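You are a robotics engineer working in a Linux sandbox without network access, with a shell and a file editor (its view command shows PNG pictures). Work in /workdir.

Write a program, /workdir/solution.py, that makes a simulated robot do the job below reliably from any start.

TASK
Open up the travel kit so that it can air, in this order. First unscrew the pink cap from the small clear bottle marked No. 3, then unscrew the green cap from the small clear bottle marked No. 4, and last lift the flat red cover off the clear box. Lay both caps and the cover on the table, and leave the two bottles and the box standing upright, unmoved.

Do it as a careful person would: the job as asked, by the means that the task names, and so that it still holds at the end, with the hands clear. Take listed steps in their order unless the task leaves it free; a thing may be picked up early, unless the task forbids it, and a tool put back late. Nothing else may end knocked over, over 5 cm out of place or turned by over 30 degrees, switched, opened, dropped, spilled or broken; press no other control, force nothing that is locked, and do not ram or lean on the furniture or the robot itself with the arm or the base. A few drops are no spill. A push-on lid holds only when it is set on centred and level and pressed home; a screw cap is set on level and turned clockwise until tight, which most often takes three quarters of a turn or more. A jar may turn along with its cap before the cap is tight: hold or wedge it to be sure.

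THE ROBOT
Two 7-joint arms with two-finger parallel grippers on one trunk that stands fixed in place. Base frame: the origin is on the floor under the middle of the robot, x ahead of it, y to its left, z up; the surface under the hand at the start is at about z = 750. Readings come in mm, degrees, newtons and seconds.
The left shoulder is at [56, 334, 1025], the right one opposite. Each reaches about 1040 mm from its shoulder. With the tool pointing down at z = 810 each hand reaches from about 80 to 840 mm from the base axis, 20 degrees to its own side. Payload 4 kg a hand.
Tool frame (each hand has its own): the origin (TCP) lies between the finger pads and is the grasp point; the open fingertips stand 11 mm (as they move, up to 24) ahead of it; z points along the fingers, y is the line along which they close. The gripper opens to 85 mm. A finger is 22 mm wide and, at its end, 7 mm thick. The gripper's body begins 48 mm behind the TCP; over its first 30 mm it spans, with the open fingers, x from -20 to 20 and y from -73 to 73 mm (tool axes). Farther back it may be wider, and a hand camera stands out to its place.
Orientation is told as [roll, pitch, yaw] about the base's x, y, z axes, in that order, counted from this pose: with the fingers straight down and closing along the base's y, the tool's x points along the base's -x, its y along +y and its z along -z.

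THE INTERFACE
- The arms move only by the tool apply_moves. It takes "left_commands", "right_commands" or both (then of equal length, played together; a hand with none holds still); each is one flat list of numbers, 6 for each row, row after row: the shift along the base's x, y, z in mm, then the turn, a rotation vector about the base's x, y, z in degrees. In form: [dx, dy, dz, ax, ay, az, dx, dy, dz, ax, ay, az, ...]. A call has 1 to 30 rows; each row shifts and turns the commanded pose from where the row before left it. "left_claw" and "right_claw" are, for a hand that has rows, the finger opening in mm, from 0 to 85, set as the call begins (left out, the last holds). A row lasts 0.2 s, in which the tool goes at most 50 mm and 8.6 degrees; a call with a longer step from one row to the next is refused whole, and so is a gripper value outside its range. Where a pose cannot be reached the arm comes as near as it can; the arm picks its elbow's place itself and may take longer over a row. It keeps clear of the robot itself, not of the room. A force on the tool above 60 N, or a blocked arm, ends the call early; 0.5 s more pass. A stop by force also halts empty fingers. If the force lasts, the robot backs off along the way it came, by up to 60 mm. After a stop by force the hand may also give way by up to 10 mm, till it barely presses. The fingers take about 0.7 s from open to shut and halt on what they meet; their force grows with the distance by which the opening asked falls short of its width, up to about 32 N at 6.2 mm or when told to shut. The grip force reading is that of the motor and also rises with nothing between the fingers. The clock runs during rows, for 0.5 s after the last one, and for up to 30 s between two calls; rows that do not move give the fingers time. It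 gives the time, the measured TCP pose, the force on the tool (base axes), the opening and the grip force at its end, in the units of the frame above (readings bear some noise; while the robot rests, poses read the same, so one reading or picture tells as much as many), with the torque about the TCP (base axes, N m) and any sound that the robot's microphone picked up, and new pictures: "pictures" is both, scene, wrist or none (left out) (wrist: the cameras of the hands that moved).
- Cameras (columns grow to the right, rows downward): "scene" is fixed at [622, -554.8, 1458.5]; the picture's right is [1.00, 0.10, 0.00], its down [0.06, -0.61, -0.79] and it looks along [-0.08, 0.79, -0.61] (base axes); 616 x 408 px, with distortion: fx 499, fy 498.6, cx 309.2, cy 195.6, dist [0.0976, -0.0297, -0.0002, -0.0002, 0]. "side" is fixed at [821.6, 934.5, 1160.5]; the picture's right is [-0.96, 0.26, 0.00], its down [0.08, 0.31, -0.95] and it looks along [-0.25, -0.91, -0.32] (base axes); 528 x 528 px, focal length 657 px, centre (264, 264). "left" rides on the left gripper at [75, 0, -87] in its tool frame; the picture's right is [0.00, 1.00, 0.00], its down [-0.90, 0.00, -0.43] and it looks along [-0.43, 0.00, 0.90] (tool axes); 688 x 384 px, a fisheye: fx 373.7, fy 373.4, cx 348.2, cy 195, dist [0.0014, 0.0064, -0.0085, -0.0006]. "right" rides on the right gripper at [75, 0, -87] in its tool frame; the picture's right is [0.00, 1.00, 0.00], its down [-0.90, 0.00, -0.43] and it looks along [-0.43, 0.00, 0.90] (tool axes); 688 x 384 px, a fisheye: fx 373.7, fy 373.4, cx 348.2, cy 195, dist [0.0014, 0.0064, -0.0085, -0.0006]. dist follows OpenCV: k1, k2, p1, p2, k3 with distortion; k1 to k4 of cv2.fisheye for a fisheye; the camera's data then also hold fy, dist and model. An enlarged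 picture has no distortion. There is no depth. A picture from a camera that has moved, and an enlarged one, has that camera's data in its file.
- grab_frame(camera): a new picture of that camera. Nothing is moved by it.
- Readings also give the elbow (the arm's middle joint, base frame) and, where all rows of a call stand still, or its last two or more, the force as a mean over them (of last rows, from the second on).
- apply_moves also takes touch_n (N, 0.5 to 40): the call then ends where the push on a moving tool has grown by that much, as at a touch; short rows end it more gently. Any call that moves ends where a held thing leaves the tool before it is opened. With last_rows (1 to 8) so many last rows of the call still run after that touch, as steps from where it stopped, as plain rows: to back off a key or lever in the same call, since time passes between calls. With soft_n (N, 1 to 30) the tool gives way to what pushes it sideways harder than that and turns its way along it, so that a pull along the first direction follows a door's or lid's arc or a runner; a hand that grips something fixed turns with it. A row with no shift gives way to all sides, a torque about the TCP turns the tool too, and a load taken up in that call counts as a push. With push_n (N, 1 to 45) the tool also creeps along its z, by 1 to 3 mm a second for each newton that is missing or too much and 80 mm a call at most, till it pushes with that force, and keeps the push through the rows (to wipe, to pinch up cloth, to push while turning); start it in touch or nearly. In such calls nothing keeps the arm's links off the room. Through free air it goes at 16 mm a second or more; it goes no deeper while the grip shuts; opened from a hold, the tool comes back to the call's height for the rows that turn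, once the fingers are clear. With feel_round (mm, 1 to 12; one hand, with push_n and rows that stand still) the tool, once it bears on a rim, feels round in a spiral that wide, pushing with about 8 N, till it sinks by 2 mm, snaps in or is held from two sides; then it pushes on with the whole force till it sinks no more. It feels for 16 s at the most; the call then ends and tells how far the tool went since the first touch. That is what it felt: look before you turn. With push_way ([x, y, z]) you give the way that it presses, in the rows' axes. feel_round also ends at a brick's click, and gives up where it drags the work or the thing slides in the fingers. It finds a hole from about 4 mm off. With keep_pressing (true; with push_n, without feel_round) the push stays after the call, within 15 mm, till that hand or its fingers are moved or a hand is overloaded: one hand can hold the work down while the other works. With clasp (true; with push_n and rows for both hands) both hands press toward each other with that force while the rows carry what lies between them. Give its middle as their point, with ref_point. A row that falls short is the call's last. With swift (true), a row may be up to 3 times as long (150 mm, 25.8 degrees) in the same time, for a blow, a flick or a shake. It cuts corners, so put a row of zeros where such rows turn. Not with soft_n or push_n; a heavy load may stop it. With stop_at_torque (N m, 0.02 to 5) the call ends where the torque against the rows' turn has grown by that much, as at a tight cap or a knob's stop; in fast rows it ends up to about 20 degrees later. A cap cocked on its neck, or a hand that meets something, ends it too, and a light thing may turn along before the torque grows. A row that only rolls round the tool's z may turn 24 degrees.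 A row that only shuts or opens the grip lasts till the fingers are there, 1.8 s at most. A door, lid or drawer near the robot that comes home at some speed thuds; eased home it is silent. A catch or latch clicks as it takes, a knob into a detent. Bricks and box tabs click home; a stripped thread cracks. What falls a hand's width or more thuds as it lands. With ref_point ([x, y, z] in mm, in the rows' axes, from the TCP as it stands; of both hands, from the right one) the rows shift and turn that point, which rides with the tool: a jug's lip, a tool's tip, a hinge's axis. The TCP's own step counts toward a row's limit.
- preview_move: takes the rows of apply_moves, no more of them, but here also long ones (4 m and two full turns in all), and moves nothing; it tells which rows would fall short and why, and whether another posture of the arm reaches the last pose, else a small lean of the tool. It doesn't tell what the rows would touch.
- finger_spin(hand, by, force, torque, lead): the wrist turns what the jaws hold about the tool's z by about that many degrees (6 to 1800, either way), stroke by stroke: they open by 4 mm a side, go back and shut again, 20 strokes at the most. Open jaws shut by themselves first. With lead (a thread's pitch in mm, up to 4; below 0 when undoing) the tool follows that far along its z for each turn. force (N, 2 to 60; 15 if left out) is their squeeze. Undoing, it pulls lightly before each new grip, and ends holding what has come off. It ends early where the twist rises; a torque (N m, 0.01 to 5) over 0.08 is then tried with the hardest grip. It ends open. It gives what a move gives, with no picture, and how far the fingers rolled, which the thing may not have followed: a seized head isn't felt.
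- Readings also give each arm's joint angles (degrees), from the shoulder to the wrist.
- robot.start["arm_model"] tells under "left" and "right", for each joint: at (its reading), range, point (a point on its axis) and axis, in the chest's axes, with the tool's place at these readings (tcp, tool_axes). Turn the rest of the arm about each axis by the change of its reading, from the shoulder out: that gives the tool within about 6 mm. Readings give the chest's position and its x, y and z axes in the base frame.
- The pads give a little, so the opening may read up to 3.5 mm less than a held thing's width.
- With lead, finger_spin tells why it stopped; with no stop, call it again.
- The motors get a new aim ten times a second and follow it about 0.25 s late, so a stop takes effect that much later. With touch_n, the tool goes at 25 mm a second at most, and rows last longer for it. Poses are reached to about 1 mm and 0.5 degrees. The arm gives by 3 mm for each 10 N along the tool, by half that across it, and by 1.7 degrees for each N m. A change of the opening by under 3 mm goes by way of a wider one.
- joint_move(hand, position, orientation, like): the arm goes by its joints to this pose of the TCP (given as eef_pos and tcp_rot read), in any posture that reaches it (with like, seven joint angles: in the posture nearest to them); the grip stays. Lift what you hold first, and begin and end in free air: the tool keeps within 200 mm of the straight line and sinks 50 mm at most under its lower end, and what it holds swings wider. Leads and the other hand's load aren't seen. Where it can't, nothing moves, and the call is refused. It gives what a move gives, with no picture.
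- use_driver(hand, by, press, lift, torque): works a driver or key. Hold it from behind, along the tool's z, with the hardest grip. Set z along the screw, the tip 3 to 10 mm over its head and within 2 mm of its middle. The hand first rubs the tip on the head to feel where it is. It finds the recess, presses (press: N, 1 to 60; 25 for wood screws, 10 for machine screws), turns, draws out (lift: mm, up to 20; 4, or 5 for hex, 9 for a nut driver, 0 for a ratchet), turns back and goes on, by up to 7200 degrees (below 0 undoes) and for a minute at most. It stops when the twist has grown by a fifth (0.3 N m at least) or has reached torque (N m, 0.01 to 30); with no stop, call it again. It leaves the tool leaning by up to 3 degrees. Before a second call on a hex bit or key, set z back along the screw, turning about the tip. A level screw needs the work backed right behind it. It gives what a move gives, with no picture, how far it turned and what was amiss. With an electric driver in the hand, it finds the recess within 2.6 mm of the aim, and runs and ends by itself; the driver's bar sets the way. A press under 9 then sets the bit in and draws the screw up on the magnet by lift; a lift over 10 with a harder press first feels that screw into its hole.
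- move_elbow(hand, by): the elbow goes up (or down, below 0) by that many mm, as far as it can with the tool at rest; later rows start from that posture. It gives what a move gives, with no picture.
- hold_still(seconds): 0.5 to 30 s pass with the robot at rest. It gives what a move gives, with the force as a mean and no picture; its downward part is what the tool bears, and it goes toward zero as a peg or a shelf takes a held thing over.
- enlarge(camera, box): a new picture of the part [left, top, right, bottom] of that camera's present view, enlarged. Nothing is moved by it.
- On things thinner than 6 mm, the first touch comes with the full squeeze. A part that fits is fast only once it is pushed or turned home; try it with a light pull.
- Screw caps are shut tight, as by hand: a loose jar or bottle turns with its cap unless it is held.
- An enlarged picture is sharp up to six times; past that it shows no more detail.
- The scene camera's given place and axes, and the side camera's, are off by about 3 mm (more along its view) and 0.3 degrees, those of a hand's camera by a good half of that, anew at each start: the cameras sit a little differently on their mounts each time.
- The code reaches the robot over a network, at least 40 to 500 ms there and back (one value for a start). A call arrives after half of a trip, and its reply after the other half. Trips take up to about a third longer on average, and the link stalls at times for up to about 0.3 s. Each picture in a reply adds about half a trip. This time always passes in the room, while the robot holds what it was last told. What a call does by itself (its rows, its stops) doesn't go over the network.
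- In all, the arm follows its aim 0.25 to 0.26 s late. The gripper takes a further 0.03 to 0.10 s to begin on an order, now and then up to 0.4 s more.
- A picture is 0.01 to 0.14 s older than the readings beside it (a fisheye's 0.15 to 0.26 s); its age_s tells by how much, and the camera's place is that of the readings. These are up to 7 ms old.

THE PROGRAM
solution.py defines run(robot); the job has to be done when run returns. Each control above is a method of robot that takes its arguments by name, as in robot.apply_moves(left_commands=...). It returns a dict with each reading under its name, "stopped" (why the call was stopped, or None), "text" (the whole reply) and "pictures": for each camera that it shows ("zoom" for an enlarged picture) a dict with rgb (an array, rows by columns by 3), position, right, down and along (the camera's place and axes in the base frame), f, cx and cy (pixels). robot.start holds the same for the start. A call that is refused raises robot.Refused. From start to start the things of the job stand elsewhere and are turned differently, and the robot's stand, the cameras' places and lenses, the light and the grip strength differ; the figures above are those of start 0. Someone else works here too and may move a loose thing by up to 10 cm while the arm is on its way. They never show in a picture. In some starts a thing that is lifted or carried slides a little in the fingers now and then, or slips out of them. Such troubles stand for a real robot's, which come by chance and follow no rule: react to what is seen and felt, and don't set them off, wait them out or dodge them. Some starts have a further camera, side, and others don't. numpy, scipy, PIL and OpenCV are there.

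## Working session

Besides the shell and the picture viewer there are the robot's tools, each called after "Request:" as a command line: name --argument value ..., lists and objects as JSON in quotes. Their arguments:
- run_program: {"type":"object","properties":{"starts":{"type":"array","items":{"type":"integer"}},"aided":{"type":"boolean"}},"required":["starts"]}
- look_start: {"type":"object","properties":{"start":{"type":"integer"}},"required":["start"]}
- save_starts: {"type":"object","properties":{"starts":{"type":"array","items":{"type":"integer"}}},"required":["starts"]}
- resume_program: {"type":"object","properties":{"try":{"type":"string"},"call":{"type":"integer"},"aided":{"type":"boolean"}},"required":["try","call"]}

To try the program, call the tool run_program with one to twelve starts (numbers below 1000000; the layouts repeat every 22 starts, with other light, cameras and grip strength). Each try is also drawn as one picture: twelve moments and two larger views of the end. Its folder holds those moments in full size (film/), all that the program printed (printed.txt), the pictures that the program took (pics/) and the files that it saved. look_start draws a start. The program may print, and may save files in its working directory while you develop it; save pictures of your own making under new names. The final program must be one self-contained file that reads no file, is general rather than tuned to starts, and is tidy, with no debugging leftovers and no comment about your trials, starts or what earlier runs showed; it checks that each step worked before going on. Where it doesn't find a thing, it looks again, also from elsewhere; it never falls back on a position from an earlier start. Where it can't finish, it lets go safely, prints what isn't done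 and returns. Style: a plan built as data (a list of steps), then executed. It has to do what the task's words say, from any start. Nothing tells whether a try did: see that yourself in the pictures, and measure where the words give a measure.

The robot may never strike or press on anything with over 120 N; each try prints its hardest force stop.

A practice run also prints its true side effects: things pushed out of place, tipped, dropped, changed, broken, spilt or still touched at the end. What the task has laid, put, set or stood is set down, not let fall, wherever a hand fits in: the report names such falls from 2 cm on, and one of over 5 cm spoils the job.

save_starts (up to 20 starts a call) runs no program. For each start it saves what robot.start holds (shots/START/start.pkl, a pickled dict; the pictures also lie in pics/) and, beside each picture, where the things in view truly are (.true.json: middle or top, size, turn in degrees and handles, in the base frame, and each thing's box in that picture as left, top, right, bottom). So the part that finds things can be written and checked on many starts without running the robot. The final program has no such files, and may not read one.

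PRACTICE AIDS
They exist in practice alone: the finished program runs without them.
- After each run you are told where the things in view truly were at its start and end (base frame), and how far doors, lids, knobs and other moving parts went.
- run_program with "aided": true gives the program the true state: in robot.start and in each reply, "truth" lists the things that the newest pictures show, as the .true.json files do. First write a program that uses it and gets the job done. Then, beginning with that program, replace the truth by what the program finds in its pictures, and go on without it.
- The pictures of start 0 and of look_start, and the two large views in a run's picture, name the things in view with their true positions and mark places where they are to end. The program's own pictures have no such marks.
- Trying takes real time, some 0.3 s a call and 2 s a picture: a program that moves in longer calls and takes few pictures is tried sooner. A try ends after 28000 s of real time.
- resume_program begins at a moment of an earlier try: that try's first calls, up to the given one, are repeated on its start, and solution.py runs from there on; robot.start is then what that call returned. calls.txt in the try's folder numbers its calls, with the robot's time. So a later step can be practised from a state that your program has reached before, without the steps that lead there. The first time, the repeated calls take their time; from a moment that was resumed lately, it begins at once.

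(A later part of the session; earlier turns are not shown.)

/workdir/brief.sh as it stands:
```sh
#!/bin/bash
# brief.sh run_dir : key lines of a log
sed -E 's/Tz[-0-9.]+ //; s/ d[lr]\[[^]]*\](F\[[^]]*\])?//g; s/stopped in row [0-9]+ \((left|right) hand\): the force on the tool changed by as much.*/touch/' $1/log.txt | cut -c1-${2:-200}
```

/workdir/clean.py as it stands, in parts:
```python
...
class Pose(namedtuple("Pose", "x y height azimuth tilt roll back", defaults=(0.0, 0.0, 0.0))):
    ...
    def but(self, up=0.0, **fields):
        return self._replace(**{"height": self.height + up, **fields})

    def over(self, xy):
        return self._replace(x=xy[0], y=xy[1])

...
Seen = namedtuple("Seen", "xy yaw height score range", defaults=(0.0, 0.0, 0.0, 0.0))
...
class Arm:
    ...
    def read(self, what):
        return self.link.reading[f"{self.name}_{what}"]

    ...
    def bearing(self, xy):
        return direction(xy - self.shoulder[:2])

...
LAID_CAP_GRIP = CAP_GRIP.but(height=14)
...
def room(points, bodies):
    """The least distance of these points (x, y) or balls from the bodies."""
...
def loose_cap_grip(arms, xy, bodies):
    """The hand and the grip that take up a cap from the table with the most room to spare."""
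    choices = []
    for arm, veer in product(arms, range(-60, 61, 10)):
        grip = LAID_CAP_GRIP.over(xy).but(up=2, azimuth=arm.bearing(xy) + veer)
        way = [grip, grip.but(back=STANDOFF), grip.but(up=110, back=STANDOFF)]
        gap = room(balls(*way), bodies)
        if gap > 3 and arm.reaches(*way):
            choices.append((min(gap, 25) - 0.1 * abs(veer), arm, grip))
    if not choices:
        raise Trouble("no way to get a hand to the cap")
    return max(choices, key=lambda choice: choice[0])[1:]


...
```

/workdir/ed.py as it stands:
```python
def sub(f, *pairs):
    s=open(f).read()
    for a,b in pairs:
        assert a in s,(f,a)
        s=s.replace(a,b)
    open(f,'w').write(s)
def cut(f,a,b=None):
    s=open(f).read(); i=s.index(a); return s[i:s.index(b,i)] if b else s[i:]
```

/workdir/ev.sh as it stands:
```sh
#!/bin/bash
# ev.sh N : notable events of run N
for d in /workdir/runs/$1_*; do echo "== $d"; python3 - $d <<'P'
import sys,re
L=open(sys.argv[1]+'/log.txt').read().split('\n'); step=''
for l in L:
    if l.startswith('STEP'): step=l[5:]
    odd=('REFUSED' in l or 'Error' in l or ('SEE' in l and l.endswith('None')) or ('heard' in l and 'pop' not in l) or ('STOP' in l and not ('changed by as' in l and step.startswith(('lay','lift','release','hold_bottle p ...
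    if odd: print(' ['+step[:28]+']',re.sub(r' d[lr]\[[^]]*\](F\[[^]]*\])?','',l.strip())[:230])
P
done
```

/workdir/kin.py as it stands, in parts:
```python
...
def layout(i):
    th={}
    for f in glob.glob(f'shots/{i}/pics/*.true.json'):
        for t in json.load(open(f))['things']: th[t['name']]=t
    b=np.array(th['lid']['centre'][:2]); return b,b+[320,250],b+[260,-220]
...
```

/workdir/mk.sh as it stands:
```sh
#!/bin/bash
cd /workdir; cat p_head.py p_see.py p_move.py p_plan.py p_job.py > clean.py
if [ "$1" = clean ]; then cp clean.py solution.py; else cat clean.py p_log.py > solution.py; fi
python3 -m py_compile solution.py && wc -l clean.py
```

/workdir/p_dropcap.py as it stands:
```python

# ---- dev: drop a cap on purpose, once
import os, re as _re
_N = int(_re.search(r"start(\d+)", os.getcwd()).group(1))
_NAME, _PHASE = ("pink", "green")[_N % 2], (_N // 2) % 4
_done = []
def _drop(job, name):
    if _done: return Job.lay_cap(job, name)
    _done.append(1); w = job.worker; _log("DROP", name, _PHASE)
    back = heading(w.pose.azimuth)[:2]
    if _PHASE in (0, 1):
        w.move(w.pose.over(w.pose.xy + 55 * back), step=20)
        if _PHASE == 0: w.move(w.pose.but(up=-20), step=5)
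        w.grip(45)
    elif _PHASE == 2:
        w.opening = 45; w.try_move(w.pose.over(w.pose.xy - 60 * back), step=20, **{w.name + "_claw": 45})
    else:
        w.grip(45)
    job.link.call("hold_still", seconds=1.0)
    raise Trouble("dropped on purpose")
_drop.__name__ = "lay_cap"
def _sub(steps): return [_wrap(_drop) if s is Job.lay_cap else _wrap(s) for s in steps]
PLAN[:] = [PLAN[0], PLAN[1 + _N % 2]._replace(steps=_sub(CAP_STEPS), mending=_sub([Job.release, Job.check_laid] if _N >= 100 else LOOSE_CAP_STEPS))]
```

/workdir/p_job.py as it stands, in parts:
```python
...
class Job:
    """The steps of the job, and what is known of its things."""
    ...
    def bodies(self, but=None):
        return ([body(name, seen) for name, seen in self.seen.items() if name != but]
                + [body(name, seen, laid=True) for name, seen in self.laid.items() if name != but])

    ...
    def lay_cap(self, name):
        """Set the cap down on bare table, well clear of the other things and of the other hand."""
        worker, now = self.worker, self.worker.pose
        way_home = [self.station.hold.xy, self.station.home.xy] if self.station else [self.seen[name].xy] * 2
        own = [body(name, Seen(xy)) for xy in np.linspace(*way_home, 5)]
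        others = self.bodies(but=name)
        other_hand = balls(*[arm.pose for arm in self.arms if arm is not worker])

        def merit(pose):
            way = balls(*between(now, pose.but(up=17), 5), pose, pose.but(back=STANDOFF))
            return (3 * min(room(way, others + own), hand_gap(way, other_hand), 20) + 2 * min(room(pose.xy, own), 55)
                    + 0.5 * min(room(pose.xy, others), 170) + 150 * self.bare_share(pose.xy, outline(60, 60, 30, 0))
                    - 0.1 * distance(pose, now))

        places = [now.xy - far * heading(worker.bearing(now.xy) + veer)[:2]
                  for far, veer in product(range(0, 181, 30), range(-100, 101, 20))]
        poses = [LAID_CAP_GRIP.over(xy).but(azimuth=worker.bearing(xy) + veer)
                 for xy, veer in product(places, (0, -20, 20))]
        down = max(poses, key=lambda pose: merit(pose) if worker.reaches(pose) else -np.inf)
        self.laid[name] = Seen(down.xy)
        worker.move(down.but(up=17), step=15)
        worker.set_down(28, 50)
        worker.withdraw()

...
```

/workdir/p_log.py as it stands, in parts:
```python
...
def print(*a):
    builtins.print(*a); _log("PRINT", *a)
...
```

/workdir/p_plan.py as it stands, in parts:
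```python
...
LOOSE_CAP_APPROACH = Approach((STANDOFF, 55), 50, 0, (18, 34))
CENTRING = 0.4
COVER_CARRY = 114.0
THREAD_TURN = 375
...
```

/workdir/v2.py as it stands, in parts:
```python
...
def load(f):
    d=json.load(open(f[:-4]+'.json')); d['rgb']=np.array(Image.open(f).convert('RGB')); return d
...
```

Request:
run_program --starts '[44,48,56,59,60,61]' --aided true

```text
start 44: the program ran to its end; ended at 334 s after 210 calls; force stops 0; side effects: none; picture: runs/024_start44/film.png
truly, at the start (base frame, mm): travel bottle middle [840.0, 392.0, 790.0], turned -90.0 degrees; travel bottle middle [780.0, -78.0, 790.0], turned -90.0 degrees; travel box middle [520.0, 142.0, 780.0], turned 0.0 degrees; lid middle [520.0, 142.0, 809.0], turned 0.0 degrees; travel bottle cap middle [780.0, -78.0, 823.0], turned -90.0 degrees
truly, at the end (base frame, mm): travel bottle middle [838.0, 390.0, 790.0], turned -93.0 degrees; travel bottle middle [779.0, -78.0, 790.0], turned -91.0 degrees; travel box middle [521.0, 141.0, 780.0], turned 0.0 degrees; lid middle [525.0, 272.0, 768.0], turned -1.0 degrees; travel bottle cap middle [755.0, 257.0, 761.0], turned -45.0 degrees; travel bottle cap middle [547.0, -97.0, 761.0], turned -90.0 degrees; microfibre cloth middle [793.0, -492.0, 753.0], its own corners [[704.0, -410.0, 753.0], [710.0, -576.0, 753.0], [877.0, -572.0, 753.0], [871.0, -406.0, 753.0]], 100% lying open; lens case cap middle [965.0, -425.0, 783.0], turned -90.0 degrees
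truly, parts that move: lens solution bottle flip lid turns from 0 (shut) to 150 (open) degrees: -0 at the start, -0 to -0 on the way, -0 at the end; outlet switch turns from -6 (shut) to 6 (open) degrees: -6 at the start, -6 to -6 on the way, -6 at the end
Both caps and the cover lie on the table.

start 48: the program ran to its end; ended at 365 s after 210 calls; force stops 0; side effects: none; picture: runs/024_start48/film.png
truly, at the start (base frame, mm): travel bottle middle [790.0, 355.0, 790.0], turned -90.0 degrees; travel bottle middle [730.0, -115.0, 790.0], turned -90.0 degrees; travel box middle [470.0, 105.0, 780.0], turned 0.0 degrees; travel bottle cap middle [730.0, -115.0, 823.0], turned -90.0 degrees; lid middle [470.0, 105.0, 809.0], turned 0.0 degrees
truly, at the end (base frame, mm): travel bottle middle [790.0, 354.0, 790.0], turned -91.0 degrees; travel bottle middle [730.0, -115.0, 790.0], turned -91.0 degrees; travel box middle [471.0, 104.0, 780.0], turned 0.0 degrees; travel bottle cap middle [721.0, 282.0, 761.0], turned -41.0 degrees; lid middle [495.0, 234.0, 768.0], turned 0.0 degrees; microfibre cloth middle [743.0, -492.0, 753.0], its own corners [[654.0, -410.0, 753.0], [660.0, -576.0, 753.0], [827.0, -572.0, 753.0], [821.0, -406.0, 753.0]], 100% lying open; lens case cap middle [915.0, -425.0, 783.0], turned -90.0 degrees; lens case middle [915.0, -425.0, 768.0], turned -90.0 degrees; travel bottle cap middle [741.0, 32.0, 761.0], turned -106.0 degrees
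truly, parts that move: lens solution bottle flip lid turns from 0 (shut) to 150 (open) degrees: -0 at the start, -0 to -0 on the way, -0 at the end
Both caps and the cover lie on the table.

start 56: the program ran to its end; ended at 393 s after 222 calls; force stops 0; side effects: none; picture: runs/024_start56/film.png
truly, at the start (base frame, mm): travel bottle middle [890.0, 269.0, 790.0], turned -90.0 degrees; travel bottle middle [830.0, -201.0, 790.0], turned -90.0 degrees; travel box middle [570.0, 19.0, 780.0], turned 0.0 degrees; lid middle [570.0, 19.0, 809.0], turned 0.0 degrees; travel bottle cap middle [830.0, -201.0, 823.0], turned -90.0 degrees
truly, at the end (base frame, mm): travel bottle middle [891.0, 269.0, 790.0], turned -90.0 degrees; travel bottle middle [831.0, -203.0, 790.0], turned -91.0 degrees; travel box middle [570.0, 19.0, 780.0], turned -1.0 degrees; lid middle [589.0, 149.0, 768.0], turned 0.0 degrees; travel bottle cap middle [825.0, 172.0, 761.0], turned -58.0 degrees; microfibre cloth middle [843.0, -492.0, 753.0], its own corners [[754.0, -410.0, 753.0], [760.0, -576.0, 753.0], [927.0, -572.0, 753.0], [921.0, -406.0, 753.0]], 100% lying open; travel bottle cap middle [830.0, -79.0, 761.0], turned -94.0 degrees
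truly, parts that move: lens solution bottle flip lid turns from 0 (shut) to 150 (open) degrees: -0 at the start, -0 to -0 on the way, -0 at the end
Both caps and the cover lie on the table.

start 59: the program ran to its end; ended at 365 s after 214 calls; force stops 0; side effects: none; picture: runs/024_start59/film.png
truly, at the start (base frame, mm): travel bottle middle [840.0, 334.0, 790.0], turned -90.0 degrees; travel bottle middle [780.0, -136.0, 790.0], turned -90.0 degrees; travel box middle [520.0, 84.0, 780.0], turned 0.0 degrees; lid middle [520.0, 84.0, 809.0], turned 0.0 degrees; travel bottle cap middle [780.0, -136.0, 823.0], turned -90.0 degrees
truly, at the end (base frame, mm): travel bottle middle [841.0, 332.0, 790.0], turned -91.0 degrees; travel bottle middle [779.0, -136.0, 790.0], turned -91.0 degrees; travel box middle [521.0, 85.0, 780.0], turned 0.0 degrees; lid middle [542.0, 214.0, 768.0], turned 0.0 degrees; travel bottle cap middle [764.0, 239.0, 761.0], turned -61.0 degrees; microfibre cloth middle [793.0, -492.0, 753.0], its own corners [[704.0, -410.0, 753.0], [710.0, -576.0, 753.0], [877.0, -572.0, 753.0], [871.0, -406.0, 753.0]], 100% lying open; lens case cap middle [965.0, -425.0, 783.0], turned -90.0 degrees
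truly, parts that move: lens solution bottle flip lid turns from 0 (shut) to 150 (open) degrees: -0 at the start, -0 to -0 on the way, -0 at the end
Both caps and the cover lie on the table.

start 60: the program ran to its end; ended at 408 s after 272 calls; force stops 0; side effects: none; picture: runs/024_start60/film.png
truly, at the start (base frame, mm): travel bottle middle [890.0, 213.0, 790.0], turned -90.0 degrees; travel bottle middle [830.0, -257.0, 790.0], turned -90.0 degrees; travel box middle [570.0, -37.0, 780.0], turned 0.0 degrees; lid middle [570.0, -37.0, 809.0], turned 0.0 degrees; travel bottle cap middle [890.0, 213.0, 823.0], turned -90.0 degrees
truly, at the end (base frame, mm): travel bottle middle [889.0, 212.0, 790.0], turned -90.0 degrees; travel bottle middle [829.0, -257.0, 790.0], turned -91.0 degrees; travel box middle [570.0, -37.0, 780.0], turned 0.0 degrees; lid middle [577.0, -168.0, 768.0], turned 0.0 degrees; travel bottle cap middle [890.0, -231.0, 763.0], turned -131.0 degrees; travel bottle cap middle [832.0, 117.0, 761.0], turned -92.0 degrees; microfibre cloth middle [843.0, -542.0, 753.0], its own corners [[754.0, -460.0, 753.0], [760.0, -626.0, 753.0], [927.0, -622.0, 753.0], [921.0, -456.0, 753.0]], 100% lying open
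truly, parts that move: lens solution bottle flip lid turns from 0 (shut) to 150 (open) degrees: -0 at the start, -0 to -0 on the way, -0 at the end
Trouble while trying to unscrew the green cap and lay it on the table: the left hand fell short: stopped in row 15 (left hand): the held thing left the tool; the commanded pose is now the measured one.
Trouble while trying to unscrew the green cap and lay it on the table: no way to get a hand to the cap.
Trouble while trying to unscrew the green cap and lay it on the table: no way to get a hand to the cap.
Trouble while trying to unscrew the green cap and lay it on the table: no way to get a hand to the cap.
Trouble while trying to unscrew the green cap and lay it on the table: no way to get a hand to the cap.
Trouble while trying to unscrew the green cap and lay it on the table: no way to get a hand to the cap.
Trouble while trying to lift the cover off the box and lay it on the table: the right hand lost its load.
Both caps and the cover lie on the table.

start 61: the program ran to its end; ended at 359 s after 216 calls; force stops 0; side effects: none; picture: runs/024_start61/film.png
truly, at the start (base frame, mm): travel bottle middle [840.0, 121.0, 790.0], turned -90.0 degrees; travel bottle middle [780.0, -349.0, 790.0], turned -90.0 degrees; travel box middle [520.0, -129.0, 780.0], turned 0.0 degrees; lid middle [520.0, -129.0, 809.0], turned 0.0 degrees; travel bottle cap middle [780.0, -349.0, 823.0], turned -90.0 degrees
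truly, at the end (base frame, mm): travel bottle middle [841.0, 122.0, 790.0], turned -89.0 degrees; travel bottle middle [780.0, -349.0, 790.0], turned -89.0 degrees; travel box middle [521.0, -131.0, 780.0], turned 0.0 degrees; lid middle [558.0, -260.0, 768.0], turned 0.0 degrees; travel bottle cap middle [818.0, -195.0, 761.0], turned -68.0 degrees; microfibre cloth middle [793.0, -542.0, 753.0], its own corners [[704.0, -460.0, 753.0], [710.0, -626.0, 753.0], [877.0, -622.0, 753.0], [871.0, -456.0, 753.0]], 100% lying open; travel bottle cap middle [778.0, 85.0, 761.0], turned -56.0 degrees
truly, parts that move: lens solution bottle flip lid turns from 0 (shut) to 150 (open) degrees: -0 at the start, -0 to -0 on the way, -0 at the end; kitchen scale tare button slides from 0 (shut) to 2 (open) mm: -0 at the start, -0 to -0 on the way, -0 at the end
Both caps and the cover lie on the table.
```

```bash
cd /workdir && ./ev.sh 024; ./brief.sh runs/024_start60 200 | awk '/STEP unscrew green/{f=1} f' | grep -n -B8 -A22 "STEP lay_cap green" | head -70
```

```text
== /workdir/runs/024_start44
 [check_laid pink] SEE 101 pink views 4 [753.3 255.6] at 12.0 yaw 0.0 s 0.91 err [-1.7 -1.4]
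 [check_laid green] SEE 174 green views 4 [ 543.7 -102.1] at 12.0 yaw 0.0 s 0.78 err [-3.3 -5.1]
 [check_laid cover] SEE 206 cover views 4 [524.6 273.6] at 18.0 yaw -0.3 s 0.95 err [-0.4  1.6]
== /workdir/runs/024_start48
 [check_laid pink] SEE 101 pink views 4 [720.9 282.8] at 12.0 yaw 0.0 s 0.90 err [-0.1  0.8]
 [check_laid green] SEE 174 green views 4 [741.4  32.6] at 12.0 yaw 0.0 s 0.80 err [0.4 0.6]
 [check_laid cover] SEE 206 cover views 4 [495.2 235.6] at 18.0 yaw 0.4 s 0.96 err [0.2 1.6]
== /workdir/runs/024_start56
 [check_laid pink] SEE 113 pink views 4 [827.2 172.8] at 12.0 yaw 0.0 s 0.89 err [2.2 0.8]
 [check_laid green] SEE 186 green views 4 [829.5 -82. ] at 12.0 yaw 0.0 s 0.80 err [-0.5 -3. ]
 [check_laid cover] SEE 218 cover views 4 [590.3 147.7] at 18.0 yaw -0.2 s 0.96 err [ 1.3 -1.3]
== /workdir/runs/024_start59
 [check_laid pink] SEE 105 pink views 4 [764.3 238.1] at 12.0 yaw 0.0 s 0.96 err [ 0.3 -0.9]
 [check_laid green] SEE 178 green views 4 [785.4  12.5] at 12.0 yaw 0.0 s 0.76 err [  6.4 148.5]
 [check_laid cover] SEE 210 cover views 4 [540.  213.7] at 18.0 yaw 0.8 s 0.95 err [-2.  -0.3]
== /workdir/runs/024_start60
 [check_laid pink] SEE 115 pink views 4 [834.4 119.1] at 12.0 yaw 0.0 s 0.89 err [2.4 2.1]
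 [lay_cap green] 175 t283.5 l n15  [825, -134, 793] [0, 60, 131] F[0.5, 0.3, 0.2] Tz0.0 w0.5/33.5 q[13, 76, -27, 55, 86, -8, -48]  STOP stopped in row 15 (left hand): the held thing left the tool; the commanded pose is now the measured one
 [lay_cap green] PRINT Trouble while trying to unscrew the green cap and lay it on the table: the left hand fell short: stopped in row 15 (left hand): the held thing left the tool; the commanded pose is now the measured one.
 [pick_up_cap green] PRINT Trouble while trying to unscrew the green cap and lay it on the table: no way to get a hand to the cap.
 [pick_up_cap green] PRINT Trouble while trying to unscrew the green cap and lay it on the table: no way to get a hand to the cap.
 [pick_up_cap green] PRINT Trouble while trying to unscrew the green cap and lay it on the table: no way to get a hand to the cap.
 [pick_up_cap green] PRINT Trouble while trying to unscrew the green cap and lay it on the table: no way to get a hand to the cap.
 [pick_up_cap green] PRINT Trouble while trying to unscrew the green cap and lay it on the table: no way to get a hand to the cap.
 [let_go] SEE 218 green views 4 [ 897.6 -230.7] at 12.0 yaw 0.0 s 0.66 err [7.6 0.3]
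 [lay_cover cover] 242 t353.9 r n26 {'touch_n': 2.0} [540, -210, 800] [0, 0, -180] F[0.0, 0.3, 0.8] Tz-0.01 w0.2/77.5 q[10, 41, -4, 95, 4, 43, -18]  STOP stopped in row 13 (right hand): the held thing left the tool; the commanded pose is now the mea
 [lay_cover cover] PRINT Trouble while trying to lift the cover off the box and lay it on the table: the right hand lost its load.
 [pick_up_cover cover] 254 t375.7 r n25 {'touch_n': 2} [541, -192, 796] [0, 1, 175] F[1.1, 0.0, 1.1] Tz-0.02 w30.0/77.5 q[14, 42, -2, 94, 3, 42, -23]  STOP stopped in row 21 (right hand): the force on the tool changed by as much as was asked; the comman
 [check_laid cover] SEE 268 cover views 4 [ 581.6 -168.3] at 18.0 yaw -0.4 s 0.95 err [ 4.6 -0.3]
== /workdir/runs/024_start61
 [check_laid pink] SEE 79 pink views 4 [776.   84.4] at 12.0 yaw 0.0 s 0.83 err [-2.  -0.6]
 [check_laid green] SEE 180 green views 4 [ 818.1 -195.8] at 12.0 yaw 0.0 s 0.77 err [ 0.1 -0.8]
 [check_laid cover] SEE 212 cover views 4 [ 556.8 -260.6] at 18.0 yaw 0.6 s 0.96 err [-1.2 -0.6]
34-  169 t268.4 l n1 {'claw': 38} [818, -254, 836] [0, 60, 164] F[-0.1, 0.4, -0.1] w37.8/33.5 q[53, 83, 41, 28, 1, 23, -51]  
35-  170 t270.9 l n6  [823, -247, 835] [0, 60, 122] F[-0.5, -0.4, 0.8] w37.8/33.5 q[19, 88, -62, 26, 32, 23, 37]  
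36-  171 t272.0 l n1 {'claw': 0} [823, -247, 836] [0, 60, 122] F[-0.2, 0.4, 0.3] w25.8/33.5 q[19, 88, -62, 26, 32, 24, 37]  
37-  172 t274.4 l n6  [818, -253, 837] [0, 60, 164] F[-0.9, -0.5, 0.2] w25.8/33.5 q[53, 83, 40, 27, 3, 24, -52]  
38-  173 t277.8 l n13 {'touch_n': 3.5} [819, -255, 869] [0, 60, 164] F[0.9, 0.1, -0.1] w25.8/33.5 q[52, 80, 38, 27, 2, 26, -49]  
39-      TRUTH bottle cap [830, -258, 859] y-72.0 t0
40-  174 t279.2 l n3  [765, -238, 870] [0, 60, 164] F[-0.4, -0.1, -0.1] w25.8/33.5 q[62, 73, 43, 51, 3, 13, -53]  
41-      TRUTH bottle cap [776, -241, 860] y-71.0 t1
42:STEP lay_cap green
43-  175 t283.5 l n15  [825, -134, 793] [0, 60, 131] F[0.5, 0.3, 0.2] w0.5/33.5 q[13, 76, -27, 55, 86, -8, -48]  STOP stopped in row 15 (left hand): the held thing left the tool; the commanded pose is no
44-      TRUTH bottle cap [890, -231, 763] y-131.0 t90
45-PRINT Trouble while trying to unscrew the green cap and lay it on the table: the left hand fell short: stopped in row 15 (left hand): the held thing left the tool; the commanded pose is now the measur
46-STEP let_go
47-  177 t284.9 l n1 {'claw': 40} [826, -133, 792] [0, 60, 131] F[0.9, 0.2, -0.2] w40.0/33.5 q[13, 76, -27, 55, 86, -8, -48]  
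48-  178 t286.8 l n6  [780, -81, 833] [0, 60, 131] F[-0.2, 0.6, 0.5] w40.0/33.5 q[11, 64, -18, 75, 58, -18, -27]  
49-  179 t288.6 l n4  [780, -81, 969] [0, 60, 131] F[0.3, 0.4, 0.0] w40.0/33.5 q[-4, 63, -58, 72, 75, 13, -24]  
50-  180 t293.1 l n0 {'hand': 'left'} [620, 330, 1040] [0, 35, -180] F[1.0, 0.2, 0.0] w40.0/33.5 q[-4, 14, -4, 102, 2, 28, -2]  
51-STEP release green
52-  181 t294.5 r n1 {'claw': 85} [824, -268, 785] [0, 70, -114] F[-0.4, -0.6, 0.5] w85.4/40.0 q[-33, 98, -74, 38, 6, 56, 96]  
53-  182 t296.4 r n6  [793, -338, 814] [0, 70, -114] F[0.7, -0.2, 0.2] w85.4/40.0 q[-41, 94, -73, 43, 6, 61, 96]  
54-  183 t297.8 r n4  [792, -340, 969] [0, 70, -114] F[0.0, 0.6, -0.9] w85.4/40.0 q[-42, 81, -73, 45, 2, 64, 85]  
55-  184 t303.1 r n0 {'hand': 'right'} [620, -329, 1040] [0, 35, 180] F[0.7, -0.4, 0.3] w85.4/40.0 q[-3, 13, -4, 102, 2, 28, -2]  
56-STEP pick_up_cap green
57-    SEE 188 green views 4 [ 896.6 -231.6] at 12.0 yaw 0.0 s 0.67 err [ 6.6 -0.6]
58-PRINT Trouble while trying to unscrew the green cap and lay it on the table: no way to get a hand to the cap.
59-STEP let_go
60-  190 t305.2 l n1 {'claw': 40} [620, 330, 1040] [0, 35, 180] F[-0.1, -0.2, -0.3] w40.0/85.4 q[-4, 14, -4, 102, 2, 28, -2]  
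61-STEP release green
62-STEP pick_up_cap green
63-    SEE 194 green views 4 [ 897.6 -230.7] at 12.0 yaw 0.0 s 0.66 err [7.6 0.3]
64-PRINT Trouble while trying to unscrew the green cap and lay it on the table: no way to get a hand to the cap.
```

View /workdir/runs/024_start60/film.png

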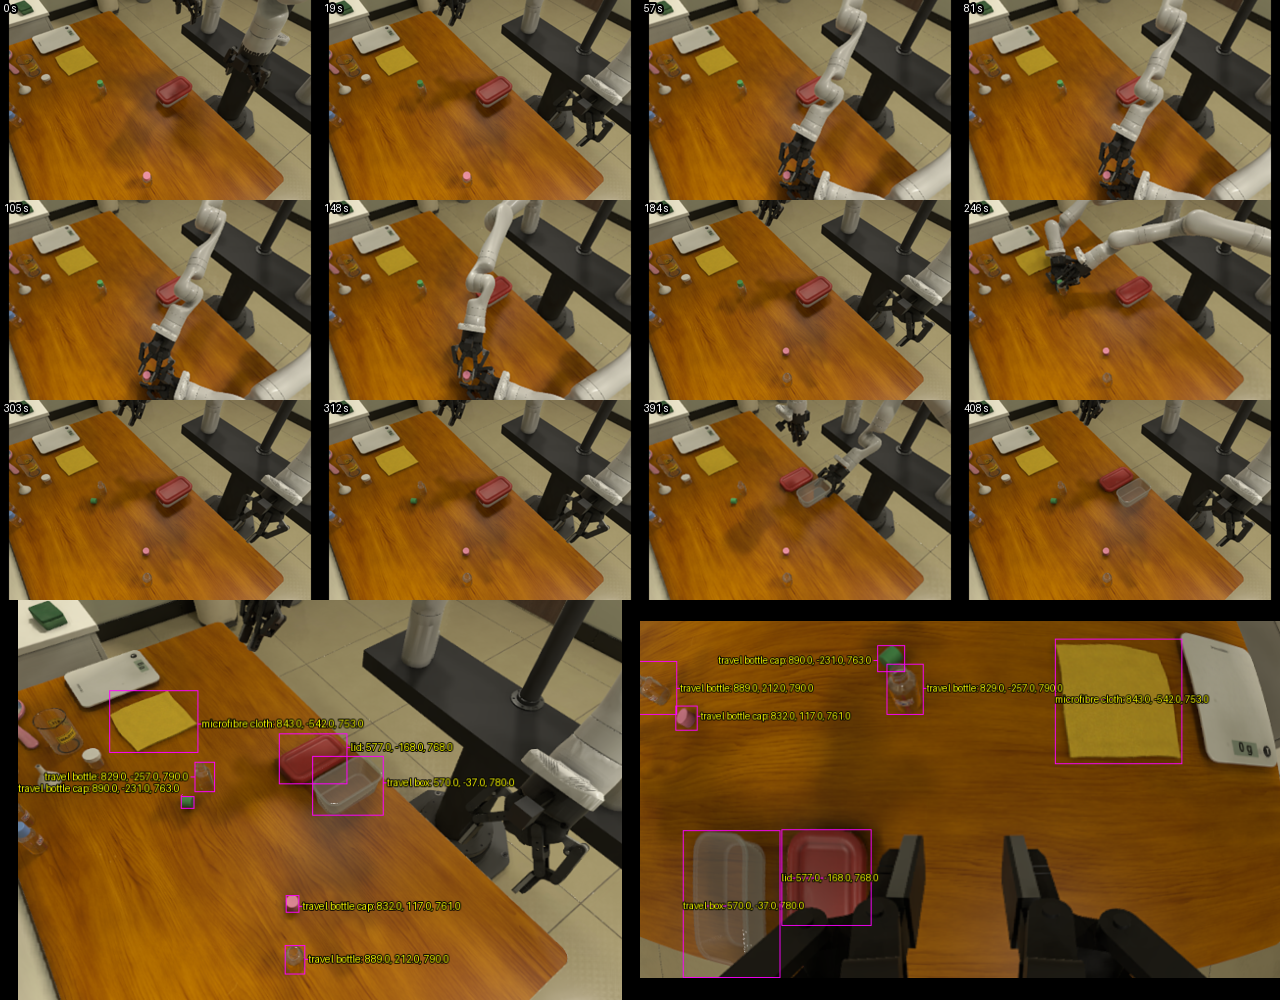

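View /workdir/runs/024_start59/film.png

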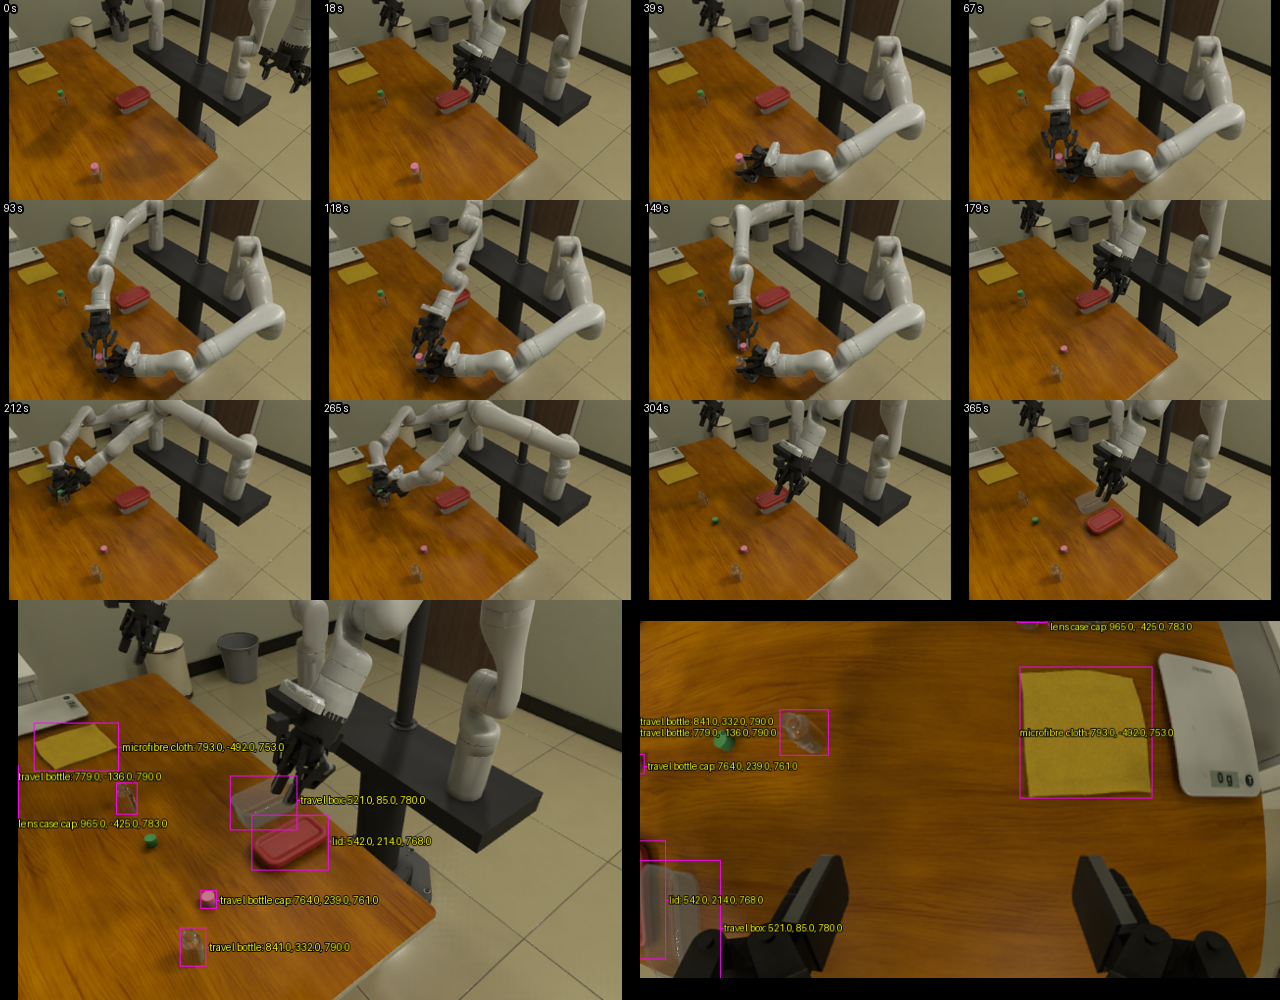

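```bash
cd /workdir && ls runs/024_start60 runs/023_start2; ./brief.sh runs/024_start60 170 | awk '/STEP lay_cover/{f=1} f' | head -60
```

```text
runs/023_start2:
calls.txt
film
film.png
log.txt
pics
printed.txt
solution.py

runs/024_start60:
calls.txt
film
film.png
log.txt
pics
printed.txt
solution.py
STEP lay_cover cover
  241 t350.7 r n10  [540, -210, 814] [0, 0, -180] F[0.3, -0.3, -0.4] w11.7/77.5 q[10, 40, -5, 94, 4, 45, -17]  
      TRUTH lid [578, -168, 785] y0.0 t0
  242 t353.9 r n26 {'touch_n': 2.0} [540, -210, 800] [0, 0, -180] F[0.0, 0.3, 0.8] w0.2/77.5 q[10, 41, -4, 95, 4, 43, -18]  STOP stopped in row 13 (right hand): the held 
      TRUTH lid [578, -165, 769] y-1.0 t1
PRINT Trouble while trying to lift the cover off the box and lay it on the table: the right hand lost its load.
STEP let_go
  244 t355.4 r n1 {'claw': 40} [540, -210, 800] [0, 0, -180] F[-0.1, 0.3, -0.2] w40.1/77.5 q[10, 41, -4, 95, 4, 43, -18]  
      TRUTH lid [581, -152, 768] y-5.0 t0
  245 t356.6 r n3  [540, -211, 840] [0, 0, -180] F[0.1, 0.0, 0.5] w40.1/77.5 q[10, 38, -5, 93, 4, 48, -17]  
  246 t358.2 r n4  [539, -212, 971] [0, 0, -180] F[0.1, -0.2, -0.5] w40.1/77.5 q[10, 28, -5, 82, 3, 68, -16]  
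  247 t361.1 r n0 {'hand': 'right'} [620, -331, 1040] [0, 35, 180] F[-0.7, 0.9, -0.4] w40.1/77.5 q[-3, 14, -4, 102, 2, 28, -2]  
STEP pick_up_cover cover
  248 t362.1 r n1 {'claw': 30} [620, -330, 1040] [0, 35, 180] F[-0.7, -0.1, -0.7] w30.0/77.5 q[-3, 14, -4, 102, 2, 28, -2]  
  249 t363.8 r n5  [595, -206, 982] [0, 0, -180] F[0.3, -0.3, -0.1] w30.0/77.5 q[10, 35, -4, 68, 3, 75, -15]  
  251 t366.3 r n4  [593, -69, 978] [0, 0, -180] F[-0.3, 0.1, -0.8] w30.0/77.5 q[23, 42, -4, 56, 3, 80, -27]  
    LEAN [580.0, -153.4, 20.7, -5.1, 0.6, -0.3, 0.0] [([581.0, -152.0, 768.0], -5.0, 0)]
  253 t370.8 r n14  [540, -192, 820] [0, 1, 175] F[-0.8, 0.5, 0.9] w30.0/77.5 q[14, 40, -2, 94, 2, 45, -23]  
  254 t375.7 r n25 {'touch_n': 2} [541, -192, 796] [0, 1, 175] F[1.1, 0.0, 1.1] w30.0/77.5 q[14, 42, -2, 94, 3, 42, -23]  STOP touch
  255 t376.5 r n1  [541, -192, 798] [0, 1, 175] F[-0.2, -0.8, 0.3] w30.0/77.5 q[14, 42, -2, 94, 3, 42, -23]  
  256 t377.8 r n1 {'claw': 0} [541, -192, 798] [0, 1, 175] F[0.2, 0.3, -0.5] w12.0/77.5 q[14, 42, -2, 94, 3, 42, -23]  
  257 t379.4 r n5  [541, -192, 803] [0, 1, 175] F[-0.3, -0.1, -0.1] w12.0/77.5 q[14, 41, -2, 94, 3, 43, -23]  
      TRUTH lid [580, -152, 774] y-5.0 t0
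  258 t381.6 r n8  [540, -193, 864] [0, 0, 175] F[0.7, 0.9, -0.4] w12.0/77.5 q[14, 36, -3, 90, 2, 52, -22]  
      TRUTH lid [580, -153, 834] y-5.0 t1
STEP lay_cover cover
  259 t383.2 r n4  [540, -210, 813] [0, 0, 180] F[-0.5, -0.1, 1.4] w12.0/77.5 q[11, 40, -3, 94, 3, 45, -17]  
      TRUTH lid [576, -168, 784] y0.0 t1
  260 t387.0 r n26 {'touch_n': 2.0} [541, -211, 798] [0, 0, 180] F[-0.8, -0.2, 2.2] w12.0/77.5 q[11, 42, -3, 95, 4, 42, -17]  STOP touch
      TRUTH lid [577, -168, 769] y0.0 t0
  261 t388.0 r n1 {'claw': 30} [541, -211, 798] [0, 0, 180] F[-0.3, -0.5, 0.2] w30.0/77.5 q[11, 42, -3, 95, 4, 42, -17]  
  262 t389.3 r n3  [541, -210, 838] [0, 0, 180] F[-0.9, 0.0, 0.3] w30.0/77.5 q[11, 38, -3, 93, 3, 48, -17]  
  263 t390.9 r n4  [540, -211, 969] [0, 0, 180] F[0.1, 0.3, -0.1] w30.0/77.5 q[11, 28, -4, 82, 2, 68, -16]  
  264 t393.7 r n0 {'hand': 'right'} [620, -330, 1040] [0, 35, 180] F[0.2, -0.6, -0.3] w30.0/77.5 q[-3, 14, -3, 102, 1, 29, -1]  
STEP check_laid cover
    SEE 268 cover views 4 [ 581.6 -168.3] at 18.0 yaw -0.4 s 0.95 err [ 4.6 -0.3]
STEP release cover
  269 t396.2 l n1 {'claw': 85} [517, -37, 773] [0, 60, -180] F[-0.5, 0.4, -0.2] w85.2/30.0 q[72, 60, 13, 111, 110, 45, -175]  
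  270 t398.8 l n6  [446, -36, 814] [0, 60, -180] F[-0.3, -0.1, 0.1] w85.2/30.0 q[80, 53, 11, 118, 100, 48, -171]  
  271 t400.4 l n4  [445, -37, 969] [0, 60, -180] F[0.4, 0.2, 0.0] w85.2/30.0 q[80, 30, 11, 116, 83, 49, -139]  
  272 t408.2 l n0 {'hand': 'left'} [620, 330, 1040] [0, 35, 180] F[-0.7, -0.6, 0.6] w85.2/30.0 q[-4, 14, -5, 102, 3, 28, -3]  
PRINT Both caps and the cover lie on the table.
```

```bash
cd /workdir && cat > e3.py <<'E'
from ed import *
sub('p_plan.py',("for arm, veer in product(arms, range(-60, 61, 10)):","for arm, veer, tilt in product(arms, range(-80, 81, 10), (60, 45, 30, 15)):"),
("grip = LAID_CAP_GRIP.over(xy).but(up=2, azimuth=arm.bearing(xy) + veer)","grip = LAID_CAP_GRIP.over(xy).but(up=2, azimuth=arm.bearing(xy) + veer, tilt=tilt)"),
("choices.append((min(gap, 25) - 0.1 * abs(veer), arm, grip))","choices.append((min(gap, 25) - 0.1 * abs(veer) + 0.1 * tilt, arm, grip))"))
sub('p_job.py',("LAID_CAP_GRIP.over(xy).but(azimuth=worker.bearing(xy) + veer)","LAID_CAP_GRIP.over(xy).but(azimuth=worker.bearing(xy) + veer, tilt=now.tilt)"))
E
python3 e3.py; ./mk.sh; cat > t10.py <<'E'
import pickle,time,sys
from kin import layout
exec(open('clean.py').read())
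class R: pass
for i,n in ((16,'green'),(12,'pink'),(1,'green'),(0,'pink')):
    r=R(); r.start=pickle.load(open(f'shots/{i}/start.pkl','rb')); j=Job(r); b,p,g=layout(i)
    j.seen={'cover':Seen(b,0,59.5),'pink':Seen(p,0,73.5),'green':Seen(g,0,73.5)}
    c=j.seen[n].xy
    print(i,n,c)
    for dx in range(150,-251,-30):
        line=''
        for dy in range(240,-241,-30):
            xy=c+[dx,dy]
            if room(xy,j.bodies())<13: line+='  ##'; continue
            try:
                a,gr=loose_cap_grip(j.arms,xy,j.bodies()); line+=f' {a.name[0]}{gr.tilt}'
            except Trouble: line+='   .'
        print(f'{dx:5d}',line)
E
time python3 t10.py
```

```text
891 clean.py
16 green [ 830. -257.]
  150  l60 r60 r60 r60 r60 r45 r45 r45 r45 r60 r60 r45 r60 r60 r60 r60 r60
  120  l60 l60 l60 l60 r45 r60 r60 r60 r60 r60 r60 r60 r60 r60 r60 r60 r60
   90  l60 l60 l60 l60 l60 l60 r30 r30   . r30 r60 r30 r60 r60 r60 r60 r60
   60  l60 l60 l60 l60 l60 l60 l60   .   .   . r60 r60 r60 r60 r60 r60 r60
   30  l60 l60 r60 r60 l60 l60 l60   .   .   . r60 r60 r60 r60 r60 r60 r60
    0  l60 l45 r60 r60 r60 l45 l60   .  ##   . r60 r60 r60 r60 r60 r60 r60
  -30  l45 l45 r45 r60 r60 r60 l45 l45 r60 r60 r60 r60 r60 r60 r60 r60 r60
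  -60  l30 l30 r30 r45 r60 r60 r60 r60 r60 r60 r60 r60 r60 r60 r60 r60 r60
  -90  l60 l15 r15 r60 r60 r60 r60 r60 r60 l60 l60 l60 l60 r60 r60 r60 r60
 -120  r15 r15 r45 r60 r60 r60 r60 r60 r60 l60 l60 l60 l60 l60 r60 r60 r60
 -150    .   .   . r60 r60 r60 r60 l45 l60 l60 l60 l60 l60 l60 l60 r60 r60
 -180   ##  ##  ## r60 r60 r60 r45 l45 l60 l60 l60 l60 l60 l60 l60 l60 r45
 -210   ##  ##  ## r60 r60 r45 l30 l45 l60 l60 l60 l60 l60 l60 l60 l60 r45
 -240   ##  ##  ## r60 r60 r60 r30 l45 l60 l60 l60 l60 l60 l60 l60 l60 l60
12 pink [890. 269.]
  150    . l60 l60 l60 l60 l60   .   .   .   .   .   .   .   .   .   .   .
  120  l60 l60 l60 l60 l60 l60 l60   .   .   .   . l60 l60 l60 l60 l60   .
   90  l60 l60 l60 l60 l60 l60 l60   .   .   . l45 l60 l60 l60 l60 l60 l60
   60  l60 l60 l60 l60 l60 l60 l60   .   .   . l60 l60 l60 l60 l60 l60 l60
   30  l60 l60 l60 l60 l60 l60 l60   .   .   . l60 l60 r60 l60 l60 l60 l60
    0  l60 l60 l60 l60 l60 l60 l60   .  ##   . r60 r60 l60 l60 l60 l60 l60
  -30  l60 l60 l60 l60 l60 l60 l60 l60 l60 r60 r60 l60 l60 l60 l60 l60 l60
  -60  l60 l60 l60 l60 l60 l60 l60 l60 l60 l60 l60 l60 l60 l60 l60 l60 l45
  -90  l60 l60 l60 l60 l60 l60 l60 l60 l60 l60 l60 l60 l60 l60 l60 l45 l45
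 -120  l60 l60 l60 l60 l60 l60 l60 l60 l60 l60 l60 l60 l60 l60 l45 l30 l30
 -150  l60 l60 l60 l60 l60 l60 l60 l60 l60 l60 l60 l60 l60 l60 l60 l15 r15
 -180  l60 l60 l60 l60 l60 l60 l60 l60 l60 l60 l60 l60 l60 l60 l60 l60 l15
 -210  l60 l60 l45 r60 r60 r60 r60 r60 r60 r60 l45 l60 l60 l60 l60   .   .
 -240  l45 l45 r60 r60 r60 r60 r60 r60 r60 r60 l45 l45 l60 l60 l60  ##  ##
1 green [ 730. -319.]
  150  l60 l60 l60 l60 l60 l60 r60 r60 r60 r30 r30 r45 r60 r60 r60 r60 r60
  120  l60 l60 l60 l60 l60 l60 l60 r60 r30 r30 r30 r60 r60 r60 r60 r60 r60
   90  l60 l60 l60 l60 l60 l60 l60 r15 r15 r15 r15 r30 r60 r60 r60 r60 r60
   60  l60 l60 l60 l60 l60 l60 l60 l60   . r60 r60 r60 r60 r60 r60 r60 r60
   30  l60 l60 l60 r60 l60 l60 l60   .   .   . r60 r60 r60 r60 r60 r60 r60
    0  l60 l60 r60 r60 r60 r60 l60 r60  ## r60 r60 r60 r60 r60 r60 r60 r60
  -30  l45 l45 r45 r45 r60 r60 l45 l45 r45 r60 r60 r60 r60 r60 r60 r60 r60
  -60  l30 l30 r30 r60 r45 r45 l45 l45 r45 r45 l60 l60 l60 r45 r45 r60 r60
  -90  l60 r15 l15 r60 r30 r45 l45 l45 l60 l60 l60 l60 l60 l60 r45 r45 r45
 -120  l60 r15 r60 r60 r60 r30 l30 l45 l45 l60 l60 l60 l60 l60 r60 r45 r45
 -150    .   .   . r60 r60 r60 r30 l45 l45 l60 l60 l60 l60 l60 l60 r60 r60
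 -180   ##  ##  ## r60 r60 r60 r30 l45 l45 l60 l60 l60 l60 l60 l60 l60 r30
 -210   ##  ##  ## r60 r60 r60 l30 l45 l45 l60 l60 l60 l60 l60 l60 l60 r30
 -240   ##  ##  ## r60 r60 r60 l30 l45 l45 l60 l60 l60 l60 l60 l60 l60 l60
0 pink [840. 392.]
  150  l60 l60 l60 l60 l60 l45 l60 l45 l45 l60 l60 l45 l60 l60 l60 l60 l60
  120  l60 l60 l60 l60 l60 l60 l45 l60 l60 l60 l60 l60 l60 l60 l60 l60 l60
   90  l60 l60 l60 l60 l60 l60 l60   .   . l30 l30 l30 l60 l60 l60 l60 l60
   60  l60 l60 l60 l60 l60 l60 l60   .   .   . l60 l60 l60 l60 l60 l60 l60
   30  l60 l60 l60 l60 l60 l60 l60   .   .   . l60 l60 l60 l60 l60 l60 l60
    0  l60 l60 l60 l60 l60 l60 l60   .  ##   . l60 l60 l60 l60 l60 l60 l60
  -30  l60 l60 l60 l60 l60 l60 l60 l60 l60 l60 l60 l60 l60 l60 l60 r60 r60
  -60  l60 l60 l60 l60 l60 l60 l60 l60 l60 l60 l60 l60 l60 l60 l60 r60 r60
  -90  l60 l60 l60 l60 l60 l60 l60 l60 l60 l60 l60 l60 l60 l60 l45 r45 r45
 -120  l60 l60 l60 l60 l60 l60 l60 l60 l60 l60 l60 l60 l60 l45 l45 l30 r30
 -150  l60 l60 l60 l60 l60 l60 l60 r60 r60 r60 l45 l45 l45 l60 l15 l15 l15
 -180  l60 l60 l60 l60 l45 l45 r60 r60 r60 l45 l45 l45 l60 l60 l60 l60 l15
 -210  l60 l45 l45 l45 l45 r60 r60 r60 r60 r45 r45 l60 l60 l60 l60   .   .
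 -240  l45 l45 l45 l45 l60 r60 r60 r60 r60 r45 r45 l30 l60 l60 l60  ##  ##
real	0m33.605s
user	0m33.471s
sys	0m0.179s
```

```bash
cd /workdir && python3 - <<'E'
from ed import *
sub('p_plan.py',("range(-80, 81, 10), (60, 45, 30, 15)):","range(-80, 81, 10), PICKING_TILTS):"),("CENTRING = 0.4\n","PICKING_TILTS = (60, 45, 30, 15)\nCENTRING = 0.4\n"))
E
./mk.sh; cat p_dropcap.py >> solution.py; echo 'PICKING_TILTS = {13: (30,), 14: (15,), 15: (45,)}.get(_N, PICKING_TILTS)' >> solution.py; python3 -m py_compile solution.py
```

```text
892 clean.py
```

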